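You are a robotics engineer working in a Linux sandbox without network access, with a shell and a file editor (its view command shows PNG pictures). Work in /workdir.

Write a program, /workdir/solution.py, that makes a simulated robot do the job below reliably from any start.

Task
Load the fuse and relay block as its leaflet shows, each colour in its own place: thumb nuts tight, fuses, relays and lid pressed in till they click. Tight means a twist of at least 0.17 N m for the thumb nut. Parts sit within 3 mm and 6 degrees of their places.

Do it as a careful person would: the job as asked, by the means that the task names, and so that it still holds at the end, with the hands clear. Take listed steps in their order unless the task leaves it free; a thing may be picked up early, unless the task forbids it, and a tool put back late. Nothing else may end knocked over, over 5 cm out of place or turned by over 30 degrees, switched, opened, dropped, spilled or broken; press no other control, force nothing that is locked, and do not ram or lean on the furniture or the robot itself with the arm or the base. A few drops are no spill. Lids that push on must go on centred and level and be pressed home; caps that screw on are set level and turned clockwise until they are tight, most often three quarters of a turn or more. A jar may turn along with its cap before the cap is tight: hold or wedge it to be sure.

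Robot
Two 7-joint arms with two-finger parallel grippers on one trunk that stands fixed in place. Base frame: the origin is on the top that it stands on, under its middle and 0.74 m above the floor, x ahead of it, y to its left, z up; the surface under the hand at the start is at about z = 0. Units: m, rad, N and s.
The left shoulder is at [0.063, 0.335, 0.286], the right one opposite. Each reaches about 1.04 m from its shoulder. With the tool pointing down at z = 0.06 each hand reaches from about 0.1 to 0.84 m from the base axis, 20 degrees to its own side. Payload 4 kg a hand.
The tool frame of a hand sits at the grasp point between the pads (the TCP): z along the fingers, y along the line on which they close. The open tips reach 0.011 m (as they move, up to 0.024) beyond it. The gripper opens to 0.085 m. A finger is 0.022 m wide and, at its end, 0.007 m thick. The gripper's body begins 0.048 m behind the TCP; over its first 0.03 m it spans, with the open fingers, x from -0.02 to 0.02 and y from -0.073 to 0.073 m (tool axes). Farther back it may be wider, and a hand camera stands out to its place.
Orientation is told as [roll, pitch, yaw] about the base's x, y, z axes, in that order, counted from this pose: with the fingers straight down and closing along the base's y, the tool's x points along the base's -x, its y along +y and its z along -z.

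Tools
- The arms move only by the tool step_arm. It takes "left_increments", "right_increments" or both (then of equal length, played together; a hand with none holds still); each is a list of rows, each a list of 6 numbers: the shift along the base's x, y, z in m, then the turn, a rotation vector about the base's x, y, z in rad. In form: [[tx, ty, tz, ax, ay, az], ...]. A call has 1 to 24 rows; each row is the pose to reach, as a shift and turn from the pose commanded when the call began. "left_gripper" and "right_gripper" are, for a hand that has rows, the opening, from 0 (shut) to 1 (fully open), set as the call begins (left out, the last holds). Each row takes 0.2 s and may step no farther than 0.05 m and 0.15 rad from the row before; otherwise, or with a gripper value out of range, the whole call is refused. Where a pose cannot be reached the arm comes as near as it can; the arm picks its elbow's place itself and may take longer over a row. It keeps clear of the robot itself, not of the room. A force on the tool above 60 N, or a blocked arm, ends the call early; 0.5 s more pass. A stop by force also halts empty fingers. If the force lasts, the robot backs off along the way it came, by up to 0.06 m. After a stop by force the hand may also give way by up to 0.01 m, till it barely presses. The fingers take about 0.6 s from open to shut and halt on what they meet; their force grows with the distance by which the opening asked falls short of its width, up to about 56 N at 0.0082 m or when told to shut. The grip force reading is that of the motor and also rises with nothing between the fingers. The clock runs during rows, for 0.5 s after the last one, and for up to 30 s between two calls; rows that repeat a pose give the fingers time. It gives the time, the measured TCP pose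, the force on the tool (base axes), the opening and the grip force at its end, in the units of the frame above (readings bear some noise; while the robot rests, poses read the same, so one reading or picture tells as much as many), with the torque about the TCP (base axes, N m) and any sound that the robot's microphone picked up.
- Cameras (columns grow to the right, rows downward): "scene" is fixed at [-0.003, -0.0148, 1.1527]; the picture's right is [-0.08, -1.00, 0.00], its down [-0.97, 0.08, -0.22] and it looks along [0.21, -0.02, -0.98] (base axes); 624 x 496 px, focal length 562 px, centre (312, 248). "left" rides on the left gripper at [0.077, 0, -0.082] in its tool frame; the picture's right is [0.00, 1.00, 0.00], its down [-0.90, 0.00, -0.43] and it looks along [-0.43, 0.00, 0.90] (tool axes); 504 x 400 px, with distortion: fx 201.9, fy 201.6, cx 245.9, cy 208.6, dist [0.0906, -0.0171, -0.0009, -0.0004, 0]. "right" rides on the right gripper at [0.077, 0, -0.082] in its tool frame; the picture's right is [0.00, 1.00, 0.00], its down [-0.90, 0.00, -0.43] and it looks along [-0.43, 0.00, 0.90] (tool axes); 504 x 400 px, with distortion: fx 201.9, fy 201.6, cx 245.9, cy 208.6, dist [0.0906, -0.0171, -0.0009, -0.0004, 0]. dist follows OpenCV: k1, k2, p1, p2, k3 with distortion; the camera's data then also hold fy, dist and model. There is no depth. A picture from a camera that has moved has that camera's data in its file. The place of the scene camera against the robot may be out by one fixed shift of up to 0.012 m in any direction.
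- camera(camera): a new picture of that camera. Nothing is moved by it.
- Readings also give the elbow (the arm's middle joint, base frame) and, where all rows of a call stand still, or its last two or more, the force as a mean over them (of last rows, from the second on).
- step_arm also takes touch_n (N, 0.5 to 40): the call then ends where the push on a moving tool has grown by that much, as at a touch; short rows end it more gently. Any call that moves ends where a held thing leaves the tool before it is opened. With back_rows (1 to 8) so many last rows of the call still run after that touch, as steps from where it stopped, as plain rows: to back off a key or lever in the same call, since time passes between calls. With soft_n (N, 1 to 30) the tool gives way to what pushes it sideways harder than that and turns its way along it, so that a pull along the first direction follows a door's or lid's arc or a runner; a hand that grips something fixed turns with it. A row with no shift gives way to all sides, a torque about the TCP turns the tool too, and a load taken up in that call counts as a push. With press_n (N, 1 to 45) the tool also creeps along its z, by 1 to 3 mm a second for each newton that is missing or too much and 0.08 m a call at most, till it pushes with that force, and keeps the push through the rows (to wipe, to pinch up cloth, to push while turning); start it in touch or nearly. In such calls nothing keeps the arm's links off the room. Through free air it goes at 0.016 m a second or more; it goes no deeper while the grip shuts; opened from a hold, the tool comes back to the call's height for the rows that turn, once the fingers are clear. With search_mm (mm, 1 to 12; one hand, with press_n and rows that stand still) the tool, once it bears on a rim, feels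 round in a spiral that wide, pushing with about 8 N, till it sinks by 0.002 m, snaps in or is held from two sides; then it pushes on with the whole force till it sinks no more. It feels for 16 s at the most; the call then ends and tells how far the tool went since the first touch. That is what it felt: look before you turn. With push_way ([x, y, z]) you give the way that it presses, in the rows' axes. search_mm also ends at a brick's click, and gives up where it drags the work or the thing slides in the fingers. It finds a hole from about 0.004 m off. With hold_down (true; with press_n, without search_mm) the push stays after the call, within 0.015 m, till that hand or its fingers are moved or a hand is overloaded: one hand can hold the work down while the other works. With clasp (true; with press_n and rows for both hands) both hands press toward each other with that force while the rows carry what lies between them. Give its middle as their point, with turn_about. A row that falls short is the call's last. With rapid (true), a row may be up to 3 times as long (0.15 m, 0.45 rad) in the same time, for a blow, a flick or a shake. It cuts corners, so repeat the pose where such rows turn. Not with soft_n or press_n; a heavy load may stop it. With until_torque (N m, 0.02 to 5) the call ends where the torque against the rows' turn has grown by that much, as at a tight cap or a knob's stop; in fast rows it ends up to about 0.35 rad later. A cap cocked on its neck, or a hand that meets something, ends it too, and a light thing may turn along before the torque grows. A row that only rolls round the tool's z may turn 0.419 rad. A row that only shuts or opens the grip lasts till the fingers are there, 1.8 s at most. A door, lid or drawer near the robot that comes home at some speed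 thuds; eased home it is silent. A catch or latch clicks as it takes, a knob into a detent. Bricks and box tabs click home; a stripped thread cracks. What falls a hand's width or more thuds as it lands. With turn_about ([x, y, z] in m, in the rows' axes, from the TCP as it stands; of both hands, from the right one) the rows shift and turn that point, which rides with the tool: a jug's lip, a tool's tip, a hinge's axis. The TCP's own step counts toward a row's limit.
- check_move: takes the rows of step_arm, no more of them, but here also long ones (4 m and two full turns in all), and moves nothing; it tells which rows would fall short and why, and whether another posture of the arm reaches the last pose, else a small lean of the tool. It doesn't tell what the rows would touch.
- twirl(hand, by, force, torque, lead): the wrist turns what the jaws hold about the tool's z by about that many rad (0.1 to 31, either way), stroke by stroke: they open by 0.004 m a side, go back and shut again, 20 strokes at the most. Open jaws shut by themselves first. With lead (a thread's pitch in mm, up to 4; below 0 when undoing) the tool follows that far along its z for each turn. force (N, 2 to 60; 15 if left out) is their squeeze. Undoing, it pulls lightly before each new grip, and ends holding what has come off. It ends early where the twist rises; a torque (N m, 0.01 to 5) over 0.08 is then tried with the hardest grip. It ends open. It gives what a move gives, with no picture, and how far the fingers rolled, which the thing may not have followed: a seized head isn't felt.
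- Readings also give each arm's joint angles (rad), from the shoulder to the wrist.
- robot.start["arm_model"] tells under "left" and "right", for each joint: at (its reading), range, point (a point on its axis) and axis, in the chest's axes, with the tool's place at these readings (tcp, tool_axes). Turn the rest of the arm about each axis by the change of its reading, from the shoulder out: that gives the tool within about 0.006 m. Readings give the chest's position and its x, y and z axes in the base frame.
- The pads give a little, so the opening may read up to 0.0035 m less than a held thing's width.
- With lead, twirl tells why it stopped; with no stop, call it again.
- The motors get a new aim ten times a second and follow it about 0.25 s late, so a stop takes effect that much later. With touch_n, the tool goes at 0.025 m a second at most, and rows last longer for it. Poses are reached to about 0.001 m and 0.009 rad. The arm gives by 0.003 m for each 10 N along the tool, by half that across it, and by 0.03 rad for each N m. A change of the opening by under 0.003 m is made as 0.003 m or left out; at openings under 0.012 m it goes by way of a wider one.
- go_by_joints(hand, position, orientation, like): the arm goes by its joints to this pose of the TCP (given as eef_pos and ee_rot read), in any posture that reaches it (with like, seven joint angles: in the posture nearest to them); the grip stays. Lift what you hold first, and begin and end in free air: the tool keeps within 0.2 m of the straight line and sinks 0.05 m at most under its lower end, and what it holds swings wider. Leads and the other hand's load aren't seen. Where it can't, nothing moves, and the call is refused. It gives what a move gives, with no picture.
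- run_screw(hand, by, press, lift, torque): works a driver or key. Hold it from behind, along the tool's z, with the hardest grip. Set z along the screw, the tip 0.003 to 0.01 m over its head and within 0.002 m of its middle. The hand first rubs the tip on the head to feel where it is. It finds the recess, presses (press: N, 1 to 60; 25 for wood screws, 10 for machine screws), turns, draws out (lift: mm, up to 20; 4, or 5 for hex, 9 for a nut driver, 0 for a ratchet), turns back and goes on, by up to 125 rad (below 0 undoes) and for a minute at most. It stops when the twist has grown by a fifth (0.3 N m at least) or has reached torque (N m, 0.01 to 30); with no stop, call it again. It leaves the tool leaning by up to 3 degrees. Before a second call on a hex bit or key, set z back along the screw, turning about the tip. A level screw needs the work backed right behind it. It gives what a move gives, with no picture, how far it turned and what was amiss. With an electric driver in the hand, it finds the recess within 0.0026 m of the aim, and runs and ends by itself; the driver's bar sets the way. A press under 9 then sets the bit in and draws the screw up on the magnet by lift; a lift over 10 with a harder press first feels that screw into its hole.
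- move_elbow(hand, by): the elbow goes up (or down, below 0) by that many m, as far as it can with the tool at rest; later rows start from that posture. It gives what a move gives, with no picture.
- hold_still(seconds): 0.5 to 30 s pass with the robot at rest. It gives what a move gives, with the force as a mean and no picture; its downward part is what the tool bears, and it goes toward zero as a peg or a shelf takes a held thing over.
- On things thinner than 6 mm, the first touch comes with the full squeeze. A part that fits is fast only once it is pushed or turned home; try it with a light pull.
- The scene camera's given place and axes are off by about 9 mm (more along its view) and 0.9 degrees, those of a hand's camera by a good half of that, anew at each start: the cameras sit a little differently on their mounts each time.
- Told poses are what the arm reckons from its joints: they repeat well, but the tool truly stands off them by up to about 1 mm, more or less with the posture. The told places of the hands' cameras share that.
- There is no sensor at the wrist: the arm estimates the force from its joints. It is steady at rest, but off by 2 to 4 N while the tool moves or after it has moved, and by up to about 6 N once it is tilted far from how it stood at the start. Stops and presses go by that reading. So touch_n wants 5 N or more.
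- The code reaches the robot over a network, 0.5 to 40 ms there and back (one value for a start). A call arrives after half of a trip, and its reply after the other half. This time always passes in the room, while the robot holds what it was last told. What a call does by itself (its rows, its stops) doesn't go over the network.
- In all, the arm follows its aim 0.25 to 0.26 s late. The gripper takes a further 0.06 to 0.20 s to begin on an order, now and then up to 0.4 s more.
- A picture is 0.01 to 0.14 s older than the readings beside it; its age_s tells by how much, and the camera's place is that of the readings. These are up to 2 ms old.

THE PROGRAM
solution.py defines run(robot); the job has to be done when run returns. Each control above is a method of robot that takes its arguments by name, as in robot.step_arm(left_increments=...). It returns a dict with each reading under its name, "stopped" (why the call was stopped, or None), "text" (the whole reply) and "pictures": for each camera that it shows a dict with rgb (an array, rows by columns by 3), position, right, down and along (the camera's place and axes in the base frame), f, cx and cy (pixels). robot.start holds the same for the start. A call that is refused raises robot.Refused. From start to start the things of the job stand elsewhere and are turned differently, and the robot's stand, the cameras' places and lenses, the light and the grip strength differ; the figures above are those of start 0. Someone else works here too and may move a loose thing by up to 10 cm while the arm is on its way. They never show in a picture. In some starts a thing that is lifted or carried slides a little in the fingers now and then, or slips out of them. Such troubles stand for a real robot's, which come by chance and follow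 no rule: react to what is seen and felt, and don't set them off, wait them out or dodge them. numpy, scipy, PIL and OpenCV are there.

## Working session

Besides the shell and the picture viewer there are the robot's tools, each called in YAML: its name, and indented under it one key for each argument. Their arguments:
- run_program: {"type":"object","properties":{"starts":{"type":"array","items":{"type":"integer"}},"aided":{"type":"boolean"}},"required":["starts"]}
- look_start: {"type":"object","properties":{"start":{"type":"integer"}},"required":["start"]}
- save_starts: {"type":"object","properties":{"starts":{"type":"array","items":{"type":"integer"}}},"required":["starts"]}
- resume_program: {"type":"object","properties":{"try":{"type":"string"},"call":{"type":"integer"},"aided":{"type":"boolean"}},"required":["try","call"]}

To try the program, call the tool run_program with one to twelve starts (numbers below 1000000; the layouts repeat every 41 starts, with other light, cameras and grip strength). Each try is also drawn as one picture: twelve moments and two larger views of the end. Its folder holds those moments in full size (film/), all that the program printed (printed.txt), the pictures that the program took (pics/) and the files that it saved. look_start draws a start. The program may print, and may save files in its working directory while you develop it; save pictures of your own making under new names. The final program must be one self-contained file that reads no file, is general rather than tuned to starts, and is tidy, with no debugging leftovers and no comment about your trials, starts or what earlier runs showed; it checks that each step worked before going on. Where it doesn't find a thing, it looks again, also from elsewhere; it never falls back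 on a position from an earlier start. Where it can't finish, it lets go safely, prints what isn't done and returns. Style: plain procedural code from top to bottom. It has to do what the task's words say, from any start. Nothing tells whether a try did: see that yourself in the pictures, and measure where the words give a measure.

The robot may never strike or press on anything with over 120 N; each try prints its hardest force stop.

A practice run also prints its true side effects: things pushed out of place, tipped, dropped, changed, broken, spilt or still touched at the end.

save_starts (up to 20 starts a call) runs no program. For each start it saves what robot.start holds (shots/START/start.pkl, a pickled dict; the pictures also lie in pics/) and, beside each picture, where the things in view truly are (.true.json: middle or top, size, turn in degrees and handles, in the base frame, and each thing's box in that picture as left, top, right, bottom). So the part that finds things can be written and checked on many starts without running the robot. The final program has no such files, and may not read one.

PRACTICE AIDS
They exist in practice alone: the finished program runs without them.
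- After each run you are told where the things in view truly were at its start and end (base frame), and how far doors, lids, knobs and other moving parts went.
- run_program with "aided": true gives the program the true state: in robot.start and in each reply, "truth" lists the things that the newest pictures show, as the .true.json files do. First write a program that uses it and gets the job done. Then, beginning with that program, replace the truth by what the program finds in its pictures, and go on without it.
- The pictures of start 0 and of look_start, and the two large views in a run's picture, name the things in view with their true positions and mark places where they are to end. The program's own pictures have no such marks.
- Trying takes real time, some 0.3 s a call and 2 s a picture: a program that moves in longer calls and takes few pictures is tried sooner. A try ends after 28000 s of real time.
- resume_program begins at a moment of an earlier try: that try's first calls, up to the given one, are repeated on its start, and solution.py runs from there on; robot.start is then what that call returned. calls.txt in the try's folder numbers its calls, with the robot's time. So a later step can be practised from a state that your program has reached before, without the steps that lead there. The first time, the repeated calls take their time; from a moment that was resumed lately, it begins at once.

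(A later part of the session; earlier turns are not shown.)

```bash
cd /workdir && ls -la . src runs && wc -l src/*.py
```

```text
.:
total 184
drwxr-xr-x  9 agent agent  4096 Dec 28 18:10 .
drwxr-xr-x 22 root  root   4096 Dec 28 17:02 ..
drwxr-xr-x  2 agent agent  4096 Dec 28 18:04 __pycache__
-rwxr-xr-x  1 agent agent   156 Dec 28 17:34 build.sh
-rw-r--r--  1 agent agent 20368 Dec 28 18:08 cols.npy
-rw-r--r--  1 agent agent   176 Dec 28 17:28 corr0_right.npy
-rw-r--r--  1 agent agent  1151 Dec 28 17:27 crop.py
-rw-r--r--  1 agent agent   853 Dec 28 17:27 lg.py
-rw-r--r--  1 agent agent   714 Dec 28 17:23 m2.py
-rw-r--r--  1 agent agent   671 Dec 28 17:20 mont.py
-rw-r--r--  1 agent agent  1238 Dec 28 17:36 off.py
drwxr-xr-x  2 agent agent  4096 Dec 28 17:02 pics
drwxr-xr-x 21 agent agent  4096 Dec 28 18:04 runs
drwxr-xr-x 46 agent agent  4096 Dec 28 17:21 shots
-rw-r--r--  1 agent agent 36562 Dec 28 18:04 solution.py
drwxr-xr-x  2 agent agent  4096 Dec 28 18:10 src
drwxr-xr-x  3 agent agent  4096 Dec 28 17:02 start0
-rw-r--r--  1 agent agent   747 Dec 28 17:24 t1.py
-rw-r--r--  1 agent agent   470 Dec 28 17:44 t10.py
-rw-r--r--  1 agent agent   679 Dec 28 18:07 t11.py
-rw-r--r--  1 agent agent  1730 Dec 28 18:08 t12.py
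-rw-r--r--  1 agent agent   966 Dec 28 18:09 t13.py
-rw-r--r--  1 agent agent  2565 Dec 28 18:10 t14.py
-rw-r--r--  1 agent agent  1534 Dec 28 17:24 t2.py
-rw-r--r--  1 agent agent  2654 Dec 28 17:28 t3.py
-rw-r--r--  1 agent agent  1433 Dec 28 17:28 t4.py
-rw-r--r--  1 agent agent  1337 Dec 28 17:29 t5.py
-rw-r--r--  1 agent agent   948 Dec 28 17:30 t6.py
-rw-r--r--  1 agent agent  2163 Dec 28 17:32 t7.py
-rw-r--r--  1 agent agent  1005 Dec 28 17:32 t8.py
-rw-r--r--  1 agent agent   658 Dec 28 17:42 t9.py
drwxr-xr-x  2 agent agent  4096 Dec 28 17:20 v
-rw-r--r--  1 agent agent  1592 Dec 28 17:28 vis.py

runs:
total 84
drwxr-xr-x 21 agent agent 4096 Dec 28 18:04 .
drwxr-xr-x  9 agent agent 4096 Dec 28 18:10 ..
drwxr-xr-x  3 agent agent 4096 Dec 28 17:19 002_start1
drwxr-xr-x  4 agent agent 4096 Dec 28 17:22 005_start0
drwxr-xr-x  4 agent agent 4096 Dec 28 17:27 006_start0
drwxr-xr-x  4 agent agent 4096 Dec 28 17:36 007_start0
drwxr-xr-x  4 agent agent 4096 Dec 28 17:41 008_start0
drwxr-xr-x  4 agent agent 4096 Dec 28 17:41 008_start1
drwxr-xr-x  4 agent agent 4096 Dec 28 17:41 008_start2
drwxr-xr-x  4 agent agent 4096 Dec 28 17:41 008_start3
drwxr-xr-x  4 agent agent 4096 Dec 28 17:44 009_start0
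drwxr-xr-x  3 agent agent 4096 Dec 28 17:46 010_start0
drwxr-xr-x  4 agent agent 4096 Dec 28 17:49 011_start0
drwxr-xr-x  4 agent agent 4096 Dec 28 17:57 012_start0
drwxr-xr-x  4 agent agent 4096 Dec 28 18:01 013_start0
drwxr-xr-x  4 agent agent 4096 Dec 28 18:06 014_start0
drwxr-xr-x  4 agent agent 4096 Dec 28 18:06 014_start17
drwxr-xr-x  4 agent agent 4096 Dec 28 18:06 014_start19
drwxr-xr-x  4 agent agent 4096 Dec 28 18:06 014_start28
drwxr-xr-x  4 agent agent 4096 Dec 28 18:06 014_start3
drwxr-xr-x  4 agent agent 4096 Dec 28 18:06 014_start7

src:
total 104
drwxr-xr-x 2 agent agent  4096 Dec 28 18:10 .
drwxr-xr-x 9 agent agent  4096 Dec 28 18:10 ..
-rw-r--r-- 1 agent agent  3557 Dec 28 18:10 00_head.py
-rw-r--r-- 1 agent agent  2222 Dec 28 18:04 10_geometry.py
-rw-r--r-- 1 agent agent  5786 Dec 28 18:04 20_clearance.py
-rw-r--r-- 1 agent agent  7432 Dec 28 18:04 30_motion.py
-rw-r--r-- 1 agent agent  7588 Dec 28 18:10 40_camera.py
-rw-r--r-- 1 agent agent  8031 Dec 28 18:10 45_block.py
-rw-r--r-- 1 agent agent  3913 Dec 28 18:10 50_shapes.py
-rw-r--r-- 1 agent agent 10395 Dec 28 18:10 55_fit.py
-rw-r--r-- 1 agent agent  1699 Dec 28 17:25 x_base.py
-rw-r--r-- 1 agent agent  1964 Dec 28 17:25 x_e2.py
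-rw-r--r-- 1 agent agent  1448 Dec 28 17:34 x_e3.py
-rw-r--r-- 1 agent agent   944 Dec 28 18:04 x_e4.py
-rw-r--r-- 1 agent agent  3485 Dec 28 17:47 x_e5.py
-rw-r--r-- 1 agent agent   838 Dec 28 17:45 x_e6.py
-rw-r--r-- 1 agent agent  3157 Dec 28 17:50 x_e7.py
-rw-r--r-- 1 agent agent   921 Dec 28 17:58 x_e8.py
-rw-r--r-- 1 agent agent  2946 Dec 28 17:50 x_h.py
-rw-r--r-- 1 agent agent  2662 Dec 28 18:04 x_log.py
   71 src/00_head.py
   81 src/10_geometry.py
  111 src/20_clearance.py
  167 src/30_motion.py
  144 src/40_camera.py
  152 src/45_block.py
   83 src/50_shapes.py
  188 src/55_fit.py
   37 src/x_base.py
   35 src/x_e2.py
   23 src/x_e3.py
   19 src/x_e4.py
   50 src/x_e5.py
   18 src/x_e6.py
   45 src/x_e7.py
   15 src/x_e8.py
   41 src/x_h.py
   48 src/x_log.py
 1328 total
```

```bash
cd /workdir && cat src/00_head.py src/10_geometry.py src/20_clearance.py
```

```text
"""Loads the fuse and relay block as its leaflet shows.

Both hand cameras are calibrated on the block, the top is surveyed and the leaflet is read.
Then main fuse, thumb nuts, fuses, relays and lid are fitted in the leaflet's order.
A pose is a pair (position, rotation matrix) in the base frame; units are m, rad and N.
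"""
import functools
import itertools

import cv2
import numpy as np
from scipy.linalg import block_diag
from scipy.optimize import least_squares, linear_sum_assignment
from scipy.spatial.transform import Rotation

HANDS = ("left", "right")
OTHER = {"left": "right", "right": "left"}
X, Y, Z = np.eye(3)

# The robot.
TOOL_DOWN = np.diag([-1.0, 1.0, -1.0])
UPPER_ARM, FOREARM, WRIST_TO_TCP = 0.421, 0.314, 0.309
FULL_OPENING = 0.085
CAMERA_IN_TOOL = np.array([0.077, 0.0, -0.082])
CAMERA_AXES = np.array([[0, -0.903, -0.43], [1, 0, 0], [0, -0.43, 0.903]])
POST = [(np.array([-0.017, 0, 0.095]), np.eye(3), np.array([0.095, 0.03, 0.018])),
        (np.zeros(3), np.eye(3), np.array([0.036, 0.036, 0.3]))]

# The block, in its own frame: origin on the top under its middle, x toward the studs.
DECK_Z, POCKET_RIM_Z, PLINTH_Z = 0.0445, 0.0428, 0.0505
DECK_HALF = (0.077, 0.117)
FUSE_POCKETS = [(x, y) for x in (-0.005, -0.051) for y in (0.101, 0.073, 0.045, 0.017)]
RELAY_POCKETS = [(x, y) for x in (0.049, 0.0, -0.049) for y in (-0.0397, -0.0897)]
POCKETS = ([(x, y, 0.015, 0.0049) for x, y in FUSE_POCKETS]
           + [(x, y, 0.0115, 0.0145) for x, y in RELAY_POCKETS])
STUDS = [(0.0524, 0.077), (0.0524, 0.026)]

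# The leaflet's stand.
LEAFLET_WIDTH, LEAFLET_LENGTH, LEAFLET_SLOPE = 0.42, 0.305, np.radians(60)

# Things in their own frames, upright and centred, in mm: layers of one colour (None: the thing's own),
# each made of prisms (middle, half size, number of sides).
SHAPES = {
    "fuse": [(None, [((0, 0, 6.2), (4.5, 14.5, 10.8), 4)]),
             ("steel", [((0, y, -10.8), (0.5, 4, 6.2), 4) for y in (-8, 8)])],
    "relay": [(None, [((0, 0, 6), (11, 14, 13), 4)]),
              ("brass", [((x, y, -13), (0.5, 3.2, 6), 4) for x in (-5.5, 5.5) for y in (-8, 8)])],
    "thumb nut": [(None, [((0, 0, 7), (12.5, 12.5, 5.5), 12)]), ("brass", [((0, 0, -5.5), (8, 8, 7), 8)])],
    "main fuse": [(None, [((0, 0, 1), (14.5, 9.5, 6), 4)] + [((x, 0, -6), (9.7, 8.5, 1), 4) for x in (-24.2, 24.2)])],
    "lid": [(None, [((0, 0, -10), (121, 81, 26), 4)]), ("black", [((0, 0, 26), (7, 35, 10), 4)])],
    "rack": [(None, [((0, 0, 0), (55, 90, 9), 4)])],
    "leaflet": [(None, [((0, 0, 0), (152, 210, 2), 4)])],
}
ON_ITS_FACE = np.array([[0, 0, -1.0], [0, 1, 0], [1, 0, 0]])
USUAL = {"fuse": ON_ITS_FACE, "relay": ON_ITS_FACE,
         "leaflet": Rotation.from_euler("y", -60, degrees=True).as_matrix()}

# Colours: hue and its spread in degrees, and the saturation that counts as full.
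HUES = {"red": (2, 9, 0.6), "orange": (22, 5, 0.7), "wood": (33, 7, 0.3), "yellow": (50, 8, 0.7),
        "green": (129, 16, 0.55), "teal": (180, 16, 0.55), "blue": (222, 16, 0.55), "purple": (271, 18, 0.35)}

RANDOM = np.random.default_rng(1)

now = {}        # the newest readings
shoulder = {}   # per hand, where its shoulder is
mount = {}      # per hand, how its camera sits off its told place: shift and turn
white = {}      # per camera, the gains that make the block's deck neutral
block = {}      # per hand, the block's pose as that hand finds it
fixtures = {}   # by name, the boxes of things that are in the way
parts = []      # the job's things
held = {}       # per hand, the part in it and that part's pose in the tool frame
# ---------------------------------------------------------------- geometry

def turn(vector):
    return Rotation.from_rotvec(vector).as_matrix()


def turn_of(matrix):
    return Rotation.from_matrix(matrix).as_rotvec()


def length(vector):
    return np.linalg.norm(vector, axis=-1)


def unit(vector):
    return vector / np.maximum(length(vector), 1e-12)[..., None]


def wrap(angle):
    return (angle + np.pi) % (2 * np.pi) - np.pi


def about_z(angle):
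    return turn(np.multiply.outer(angle, Z))


def chain(a, b):
    """The pose b, given in the frame a. Either may be an array of poses."""
    return a[0] + np.einsum("...ij,...j->...i", a[1], b[0]), a[1] @ b[1]


def invert(pose):
    back = np.swapaxes(pose[1], -1, -2)
    return -np.einsum("...ij,...j->...i", back, pose[0]), back


def place(pose, points):
    return pose[0][..., None, :] + points @ np.swapaxes(pose[1], -1, -2)


def shifted(pose, shift):
    return pose[0] + shift, pose[1]


def pick_out(poses, index):
    return poses[0][index], poses[1][index]


def gap_between(a, b):
    return length(a[0] - b[0]), length(turn_of(a[1] @ np.swapaxes(b[1], -1, -2)))


def corners(half):
    return np.array(list(itertools.product((-1, 1), repeat=3))) * half


def box(pose, middle, half):
    return pose[0] + pose[1] @ np.array(middle, float), pose[1], np.array(half, float)


def box_distance(points, a_box):
    beyond = np.abs((points - a_box[0]) @ a_box[1]) - a_box[2]
    return length(np.maximum(beyond, 0)) + np.minimum(beyond.max(-1), 0)


def rod_distance(points, rod):
    start, end, radius = rod
    along = np.clip((points - start) @ (end - start) / ((end - start) @ (end - start)), 0, 1)
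    return length(points - start - along[..., None] * (end - start)) - radius


def crosses(start, end, a_box):
    """Whether the lines from start to end pass through the box."""
    a, b = (start - a_box[0]) @ a_box[1], (end - a_box[0]) @ a_box[1]
    way = np.where(b == a, 1e-12, b - a)
    enter, leave = (-np.sign(way) * a_box[2] - a) / way, (np.sign(way) * a_box[2] - a) / way
    return np.maximum(enter.max(-1), 0) < np.minimum(leave.min(-1), 1)


def combinations(*lists):
    return [grid.ravel() for grid in np.meshgrid(*lists)]
# ---------------------------------------------------------------- reach and clearance

def tool_pose(hand):
    rotation = Rotation.from_euler("xyz", now[hand + "_ee_rot"]).as_matrix() @ TOOL_DOWN
    return np.array(now[hand + "_eef_pos"], float), rotation


def opening(hand):
    return now[hand + "_gripper_width"]


def tip_reach(width):
    """How far the fingertips stand beyond the TCP: they swing forward as they shut."""
    return np.sqrt(0.0575 ** 2 - (width / 2 - 0.0057) ** 2) - 0.033


def hand_balls(width):
    """The hand as balls (x, y, z, radius) in the tool frame; the radii hold a margin."""
    tip, balls = tip_reach(width), []
    for side in (-1, 1):
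        for back in np.linspace(0, 0.036, 7):
            for out in (0, 0.0075 + back / 7):
                balls += [(x, side * (width / 2 + out), tip - back, 0)
                          for x in np.linspace(-0.011, 0.011, 4)]
        joints = np.array([(width / 2 + 0.007, tip - 0.046), (width / 2 + 0.024, tip - 0.053),
                           (0.054 + width / 7, -0.075), (0.035, -0.085)])
        for start, end, count in zip(joints, joints[1:], (2, 4, 2)):
            for y, z in np.linspace(start, end, count, endpoint=False):
                balls += [(x, side * y, z, 0.010) for x in (-0.0115, 0.0115)]
    balls += [(0, y, -0.071, 0.024) for y in (-0.02, 0, 0.02)]
    balls += [(0, 0, z, 0.045) for z in np.arange(-0.115, -0.28, -0.03)]
    balls += [(-0.046, y, z, 0.017) for y in (-0.009, 0.009) for z in (-0.094, -0.113)]
    balls += [(0.081, 0, -0.098, 0.025), (0.055, 0, -0.118, 0.015), (0, 0, -WRIST_TO_TCP, 0.07)]
    balls += [(0.056, y, -0.158, 0.028) for y in (-0.026, 0, 0.026)]
    return np.array(balls)


def robot_rods(hand):
    """What of the robot this hand has to keep off: its own foot, the post and the other arm."""
    other = OTHER[hand]
    tcp, rotation = tool_pose(other)
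    elbow, wrist = np.array(now[other + "_elbow"]), tcp - WRIST_TO_TCP * rotation[:, 2]
    rods = [(shoulder[h] * [1, 1, 0], shoulder[h] * [1, 1, 0.5], 0.053) for h in HANDS]
    rods += [(shoulder[h] * [1, 1, 0.6], shoulder[h], 0.068) for h in HANDS]
    rods += [(-0.05 * Z, 0.025 * Z, 0.052), (0.1 * Z, np.array([-0.15, 0, 0.72]), 0.03),
             (shoulder[other], elbow, 0.08), (elbow, wrist, 0.08), (wrist, tcp, 0.11)]
    return rods


def clearance(hand, poses, balls, boxes):
    """For each tool pose, the least distance of the balls from top, boxes and robot."""
    points = place(poses, balls[:, :3])
    least = points[..., 2].copy()
    low, high = points.min((0, 1)) - 0.1, points.max((0, 1)) + 0.1
    for a_box in boxes + POST:
        span = np.abs(a_box[1]) @ a_box[2]
        if (a_box[0] + span > low).all() and (a_box[0] - span < high).all():
            least = np.minimum(least, box_distance(points, a_box))
    for rod in robot_rods(hand):
        if (np.maximum(*rod[:2]) + rod[2] > low).all() and (np.minimum(*rod[:2]) - rod[2] < high).all():
            least = np.minimum(least, rod_distance(points, rod))
    return (least - balls[:, 3]).min(-1)


def obstacles(without=None):
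    boxes = [a_box for group in fixtures.values() for a_box in group]
    in_hand = [entry[0] for entry in held.values()]
    for part in parts:
        if part is not without and all(part is not other for other in in_hand):
            boxes += part_boxes(part)
    return boxes


def arm_terms(hand, poses):
    """Tool poses as the arm has them: the wrist's bearing, distance and height from the
    arm's foot, the tool's lean (two numbers) and its twist, 0 with the camera outward."""
    wrist = poses[0] - WRIST_TO_TCP * poses[1][..., 2] - shoulder[hand] * [1, 1, 0]
    bearing = np.arctan2(wrist[..., 1], wrist[..., 0])
    rotation = about_z(-bearing) @ poses[1]
    axis = np.cross(-Z, rotation[..., 2])
    lean = unit(axis) * np.arctan2(length(axis), -rotation[..., 2, 2])[..., None]
    upright = turn(-lean) @ rotation
    twist = np.arctan2(upright[..., 1, 0], upright[..., 0, 0])
    return np.stack([bearing, length(wrist[..., :2]), wrist[..., 2], lean[..., 0], lean[..., 1], twist], -1)


def poses_of_terms(hand, terms):
    lean = turn(np.concatenate([terms[..., 3:5], 0 * terms[..., :1]], -1))
    rotation = about_z(terms[..., 0]) @ lean @ about_z(terms[..., 5] + np.pi) @ TOOL_DOWN
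    wrist = np.stack([terms[..., 1] * np.cos(terms[..., 0]), terms[..., 1] * np.sin(terms[..., 0]),
                      terms[..., 2]], -1) + shoulder[hand] * [1, 1, 0]
    return wrist + WRIST_TO_TCP * rotation[..., 2], rotation


def strain(hand, poses):
    """How awkward each pose is for the arm: 0 is easy, and infinite is out of reach."""
    terms = arm_terms(hand, poses)
    bearing, out, rise = terms[..., 0], terms[..., 1], terms[..., 2] - shoulder[hand][2]
    span = np.hypot(out, rise)
    inner = np.arccos(np.clip((FOREARM ** 2 + span ** 2 - UPPER_ARM ** 2) / (2 * FOREARM * span), -1, 1))
    slope = np.arctan2(rise, out) - inner
    forearm = np.stack([np.cos(slope) * np.cos(bearing), np.cos(slope) * np.sin(bearing), np.sin(slope)], -1)
    bend = np.arccos(np.clip((forearm * poses[1][..., 2]).sum(-1), -1, 1))
    upper = np.arctan2(out - FOREARM * np.cos(slope), rise - FOREARM * np.sin(slope))
    cost = (np.maximum(0.29 - out, 0) * 20 + np.maximum(span - 0.66, 0) * 15 + np.maximum(bend - 1.65, 0) * 3
            + np.maximum(0.25 - bend, 0) * 2 + np.maximum(np.abs(terms[..., 5]) - 2.5, 0)
            + np.maximum(np.abs(bearing) - 1.3, 0) * 2 + np.maximum(0.2 - upper, 0) * 2)
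    inward = bearing * (-1 if hand == "left" else 1)
    behind_post = (inward > 1.45) & (out * np.sin(inward) > 0.17)
    return np.where((out > 0.254) & (span < 0.718) & (bend < 1.97) & (np.abs(bearing) < 2.2) & ~behind_post,
                    cost, np.inf)
```

```bash
cd /workdir && cat src/30_motion.py src/40_camera.py
```

```text
# ---------------------------------------------------------------- motion

def note(reply):
    now.update(reply)
    return reply


def rows_for(start, poses):
    """Poses as rows: shifts and turns from the start, the turns running on past half a circle."""
    turns, last = turn_of(poses[1] @ start[1].T), np.zeros(3)
    for k, vector in enumerate(turns):
        turns[k] = last = min((vector + n * 2 * np.pi * unit(vector) for n in (-1, 0, 1)),
                              key=lambda option: length(option - last))
    return np.hstack([poses[0] - start[0], turns])


def straight(start, end, count=None):
    shift, angle = gap_between(start, end)
    count = count or int(max(shift / 0.008, angle / 0.03)) + 1
    share = np.arange(1, count + 1)[:, None] / count
    return start[0] + share * (end[0] - start[0]), turn(share * turn_of(end[1] @ start[1].T)) @ start[1]


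def joined(*paths):
    return np.concatenate([path[0] for path in paths]), np.concatenate([path[1] for path in paths])


def step(robot, hand, rows, width=None, **options):
    options[hand + "_increments"] = np.asarray(rows, float).tolist()
    if width is not None:
        options[hand + "_gripper"] = float(np.clip(width / FULL_OPENING, 0, 1))
    return note(robot.step_arm(**options))


def follow(robot, hand, path, width=None, pace=0.045, **options):
    """Plays a finely divided path in as few rows as the pace allows. Tells why it stopped, if it did."""
    while len(path[0]):
        fine = rows_for(tool_pose(hand), path)
        rows, last, k = [], np.zeros(6), 0
        while k < len(fine) and len(rows) < 24 and length(last[3:]) < 2.6:
            excess = np.maximum(length(fine[k:, :3] - last[:3]) / pace, length(fine[k:, 3:] - last[3:]) / 0.145)
            if excess[0] > 1:
                last = last + (fine[k] - last) / (excess[0] + 0.01)
            else:
                k += int(np.argmax(excess > 1)) or len(excess)
                last = fine[k - 1]
            rows.append(last)
        reply = step(robot, hand, rows, width, **options)
        if reply["stopped"]:
            return reply["stopped"]
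        path = pick_out(path, slice(k, None))
    return None


def go_straight(robot, hand, pose, width=None, pace=0.045, **options):
    start = tool_pose(hand)
    shift, angle = gap_between(start, pose)
    count = int(max(shift / pace, angle / 0.145) * 1.02) + 1
    return follow(robot, hand, straight(start, pose, count), width, pace, **options)


def set_fingers(robot, hand, width, rows=1):
    return step(robot, hand, np.zeros((rows, 6)), width)


def carried_balls(hand, width):
    balls = hand_balls(width)
    if hand in held:
        part, in_tool = held[hand]
        balls = np.vstack([balls, np.pad(place(in_tool, part_outline(part["kind"])), ((0, 0), (0, 1)))])
    return balls


def routes(hand, goal, width):
    """Yields clear paths to the goal: up, round the arm's own foot, and down. The easiest come first."""
    start, balls, boxes = tool_pose(hand), carried_balls(hand, width), obstacles()
    joints = now[hand + "_joint angles"]
    wound = (joints[4] + joints[6]) * (-1 if hand == "left" else 1)
    ends = clearance(hand, (np.array([start[0], goal[0]]), np.array([start[1], goal[1]])), balls, boxes)
    first, last = arm_terms(hand, start), arm_terms(hand, goal)
    twist = wound + wrap(first[5] - wound)
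    twists = [t for t in last[5] + np.array([-2 * np.pi, 0, 2 * np.pi]) if abs(t) < 4.0]
    for end_twist in sorted(twists, key=lambda t: abs(t - twist) + 6 * max(abs(t) - 2.9, 0)):
        for height, bulge in sorted(itertools.product((0, 0.09, 0.13, 0.18, 0.25, 0.33, 0.4), (0, 0.08, -0.08, 0.18)),
                                    key=lambda option: option[0] + 2 * abs(option[1])):
            up = shifted(start, max(height - start[0][2], 0) * Z)
            over = shifted(goal, max(height - goal[0][2], 0) * Z)
            a, b = arm_terms(hand, up), arm_terms(hand, over)
            a[5], b[5] = twist, end_twist
            share = np.linspace(0, 1, int(np.abs((b - a) * [40, 80, 80, 30, 30, 25]).max() + 200 * abs(bulge)) + 2)[1:]
            terms = a + share[:, None] * (b - a)
            terms[:, 1] = np.maximum(terms[:, 1] + bulge * np.sin(np.pi * share), min(a[1], b[1], 0.26))
            path = joined(straight(start, up), poses_of_terms(hand, terms), straight(over, goal))
            reach = np.abs(path[0] - start[0]).sum(1), np.abs(path[0] - goal[0]).sum(1)
            wanted = np.minimum(0.022, np.minimum(ends[0] + 0.1 * reach[0], ends[1] + 0.1 * reach[1]) - 0.002)
            if (clearance(hand, path, balls, boxes) > wanted).all():
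                yield path
                break


def arm_can_follow(robot, hand, path):
    rows = rows_for(tool_pose(hand), path)
    keep = np.unique(np.linspace(len(rows) - 1, 0, 24, endpoint=False).round().astype(int))
    try:
        reply = robot.check_move(**{hand + "_increments": rows[keep].tolist()})
    except robot.Refused:
        return False
    return not any("fall short" in name for name in reply)


def find_route(robot, hand, goal, width, then=None):
    """A route to the goal that the arm can follow, and go on from to the pose 'then'."""
    for path in routes(hand, goal, width):
        if arm_can_follow(robot, hand, joined(path, straight(goal, then)) if then else path):
            return path
    return None


def rest_pose(hand):
    return poses_of_terms(hand, np.array([0.8 if hand == "left" else -0.8, 0.41, 0.64, 0, 0, 0]))


def unwind(robot, hand):
    """Lifts the hand, and sets the arm straight by its joints: elbow up, camera outward."""
    terms = arm_terms(hand, tool_pose(hand))
    terms[:5] = np.clip(terms[0], -1.2, 1.2), 0.41, 0.66, 0, 0
    for path in routes(hand, poses_of_terms(hand, terms), opening(hand)):
        follow(robot, hand, path)
        break
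    if tool_pose(hand)[0][2] < 0.2:
        go_straight(robot, hand, shifted(tool_pose(hand), 0.15 * Z))
    terms[5] = 0
    position, rotation = poses_of_terms(hand, terms)
    like = [terms[0] * (-1 if hand == "left" else 1), 0.25, 0, 1.4, 0, 1.5, 0]
    try:
        note(robot.go_by_joints(hand=hand, position=position.tolist(), like=like,
                                orientation=Rotation.from_matrix(rotation @ TOOL_DOWN).as_euler("xyz").tolist()))
    except robot.Refused:
        note(robot.move_elbow(hand=hand, by=0.3))


def contorted(hand):
    joints = np.abs(now[hand + "_joint angles"])
    return joints[2] > 0.9 or joints[4] > 1.3


def travel(robot, hand, goal, width=None, then=None):
    """Takes the hand to the goal through free air. Tells whether it got there."""
    wide = opening(hand) if width is None else max(width, opening(hand))
    path = find_route(robot, hand, goal, wide, then)
    if path is None and contorted(hand):
        unwind(robot, hand)
        path = find_route(robot, hand, goal, wide, then)
    if path is None or follow(robot, hand, path, width):
        return False
    shift, angle = gap_between(tool_pose(hand), goal)
    if shift > 0.003 or angle > 0.03:
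        go_straight(robot, hand, goal)
        shift, angle = gap_between(tool_pose(hand), goal)
    return shift < 0.004 and angle < 0.04


def park(robot, hand):
    if gap_between(tool_pose(hand), rest_pose(hand))[0] > 0.01:
        if not travel(robot, hand, rest_pose(hand)) or contorted(hand):
            unwind(robot, hand)
            travel(robot, hand, rest_pose(hand))
# ---------------------------------------------------------------- cameras

def view_of(name, picture):
    """A picture with all that is needed to use it later."""
    left, _, right = np.linalg.svd(np.array([picture["right"], picture["down"], picture["along"]]).T)
    view = {"name": name, "rgb": np.asarray(picture["rgb"], np.uint8),
            "told": (np.array(picture["position"], float), left @ right),
            "focal": np.array([picture["f"], picture.get("fy", picture["f"])]),
            "centre": np.array([picture["cx"], picture["cy"]]),
            "dist": np.array(picture.get("dist", np.zeros(5)), float)}
    if name in HANDS:
        view.update(tool=tool_pose(name), opening=opening(name))
    return view


def snap(robot, name):
    return view_of(name, robot.camera(camera=name)["pictures"][name])


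def eye(view, correction=None):
    """The camera's true pose."""
    correction = mount.get(view["name"], np.zeros(6)) if correction is None else correction
    return chain(view["told"], (correction[:3], turn(correction[3:])))


def project(view, points, pose=None):
    pose = pose or eye(view)
    local = (points - pose[0]) @ pose[1]
    flat = local[..., :2] / np.maximum(local[..., 2:], 0.005)
    k1, k2, p1, p2, k3 = view["dist"]
    x, y = np.clip(flat[..., 0], -2, 2), np.clip(flat[..., 1], -2, 2)
    r2 = np.minimum(x * x + y * y, 3.0)
    bent = flat * (1 + r2 * (k1 + r2 * (k2 + r2 * k3)))[..., None]
    bent += np.stack([2 * p1 * x * y + p2 * (r2 + 2 * x * x), p1 * (r2 + 2 * y * y) + 2 * p2 * x * y], -1)
    return bent * view["focal"] + view["centre"]


def sight_lines(view, pixels):
    flat = (np.asarray(pixels, float) - view["centre"]) / view["focal"]
    flat = cv2.undistortPoints(flat.reshape(-1, 1, 2), np.eye(3), view["dist"]).reshape(flat.shape)
    return np.concatenate([flat, np.ones_like(flat[..., :1])], -1) @ eye(view)[1].T


def at_height(view, pixels, height):
    lines, origin = sight_lines(view, pixels), eye(view)[0]
    return origin + lines * ((height - origin[2]) / np.minimum(lines[..., 2], -1e-3))[..., None]


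def sample(image, pixels, how=cv2.INTER_LINEAR):
    """The image at these pixels, 0 outside it."""
    grid = np.clip(pixels, -9, 9999).astype(np.float32).reshape(-1, pixels.shape[-2], 2)
    pieces = [cv2.remap(image, grid[k:k + 30000], None, how) for k in range(0, len(grid), 30000)]
    return np.concatenate(pieces).reshape(pixels.shape[:-1] + image.shape[2:])


def plane(pose, half_x, half_y, cell):
    """A grid of points on a pose's xy plane; rows run along its x, columns along its y."""
    xs, ys = (np.arange(-round(half / cell), round(half / cell) + 1) * cell for half in (half_x, half_y))
    return pose[0] + xs[:, None, None] * pose[1][:, 0] + ys[None, :, None] * pose[1][:, 1]


def paint(view, mask, points, value=1):
    """Fills the outline of these points in a mask."""
    pixels = np.clip(project(view, points), -2000, 2000)
    cv2.fillConvexPoly(mask, cv2.convexHull((pixels * 16).astype(np.int32)), value, shift=4)


def unhidden(view):
    """The pixels that the camera's own hand leaves free."""
    if "free" not in view:
        view["free"] = np.ones(view["rgb"].shape[:2], np.uint8)
        if view["name"] in HANDS:
            half, tip = view["opening"] / 2, tip_reach(view["opening"])
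            pad = [(x, half + out, tip - back) for x in (-0.0112, 0.0112)
                   for out, back in ((0, 0), (0.008, 0), (0, 0.04), (0.014, 0.04))]
            link = [(x, y, z) for x in (-0.02, 0.02) for y, z in
                    ((half, tip - 0.04), (half + 0.032, tip - 0.044), (0.075, -0.06), (0.004 + half / 4, -0.06))]
            palm = [(x, y, z) for x in (-0.02, 0.014) for y in (-0.035, 0.035) for z in (-0.05, -0.07)]
            for piece, side in itertools.product((pad, link, palm), (-1, 1)):
                paint(view, view["free"], place(view["tool"], np.array(piece) * [1, side, 1]), 0)
    return view["free"]


def looking_at(target, distance, bearing, elevation, spin=0.0, above_middle=0.3):
    """Tool poses from which the hand's camera sees the target clear of the fingers. The camera stands
    off the target toward the bearing, upright unless it is spun about its line of sight."""
    slant = np.arcsin(0.43) - above_middle
    line = np.array([-np.sin(slant), 0, np.cos(slant)])
    rotation = (about_z(np.asarray(bearing) + np.pi)
                @ turn(np.multiply.outer(np.asarray(elevation) - np.pi / 2 + slant, Y))
                @ TOOL_DOWN @ turn(np.multiply.outer(spin, line)))
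    reach = np.einsum("...ij,...j->...i", rotation, CAMERA_IN_TOOL + np.multiply.outer(distance, line))
    return target - reach, rotation


def sight_blockers(without=None):
    feet = [(shoulder[hand] * [1, 1, 0], np.eye(3), np.array([0.048, 0.048, 0.35])) for hand in HANDS]
    large = [a_box for part in parts if part["kind"] in ("lid", "rack", "leaflet") and part["pose"]
             and part is not without for a_box in part_boxes(part)]
    return feet + POST + large + [a_box for group in fixtures.values() for a_box in group]


def sight_quality(poses, points):
    """How well a hand's camera sees each point from each tool pose: 1 from straight above at 0.2 m."""
    position, rotation = chain(poses, (CAMERA_IN_TOOL, CAMERA_AXES))
    local = (points - position[:, None]) @ rotation
    across, down = np.abs(local[..., 0]) / np.abs(local[..., 2]), local[..., 1] / np.abs(local[..., 2])
    seen = (local[..., 2] > 0) & (down > -0.78) & (((across < 0.95) & (down < 0.08)) | ((across < 0.2) & (down < 0.45)))
    for a_box in sight_blockers():
        seen &= ~crosses(position[:, None], points, a_box)
    return seen * 0.2 * (position[:, None, 2] - points[:, 2]) / length(local) ** 2


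def free_for_looking(hand, poses):
    usable = strain(hand, poses) < 1.0
    if usable.any():
        usable[usable] = clearance(hand, pick_out(poses, usable), hand_balls(FULL_OPENING), obstacles()) > 0.02
    return pick_out(poses, usable)


def survey(robot, middle, half, enough):
    """Pictures of the top within a rectangle, from places chosen to show all of it, most of it twice."""
    points = plane((middle * [1, 1, 0] + 0.01 * Z, np.eye(3)), *half, 0.03).reshape(-1, 3)
    x, y, bearing, elevation, spin = combinations(
        *(middle[k] + np.linspace(-1, 1, 4 + 3 * k) * max(half[k] - 0.05, 0.05) for k in (0, 1)),
        np.radians(np.arange(0, 360, 45)), np.radians([65, 85]), [0, np.pi])
    candidates = looking_at(np.stack([x, y, 0 * x], 1), 0.33, bearing + RANDOM.uniform(-0.4, 0.4), elevation, spin)
    poses = {hand: free_for_looking(hand, candidates) for hand in HANDS}
    quality = {hand: np.minimum(sight_quality(poses[hand], points), 0.45) for hand in HANDS}
    wanted, chosen, views = np.ones(len(points)), {hand: [] for hand in HANDS}, []
    for _ in range(16):
        gains = {hand: quality[hand] @ wanted / (1 + strain(hand, poses[hand])) for hand in HANDS if len(quality[hand])}
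        hand = max(gains, key=lambda name: gains[name].max())
        if gains[hand].max() < enough * len(points):
            break
        chosen[hand].append(int(gains[hand].argmax()))
        wanted *= 1 - 1.7 * quality[hand][chosen[hand][-1]]
        quality[hand][gap_between(poses[hand], pick_out(poses[hand], chosen[hand][-1]))[0] < 0.08] = 0
    for hand in HANDS:
        for k in sorted(chosen[hand], key=lambda k: arm_terms(hand, poses[hand])[k, 0]):
            if travel(robot, hand, pick_out(poses[hand], k), FULL_OPENING):
                views.append(snap(robot, hand))
        park(robot, hand)
    return views
```

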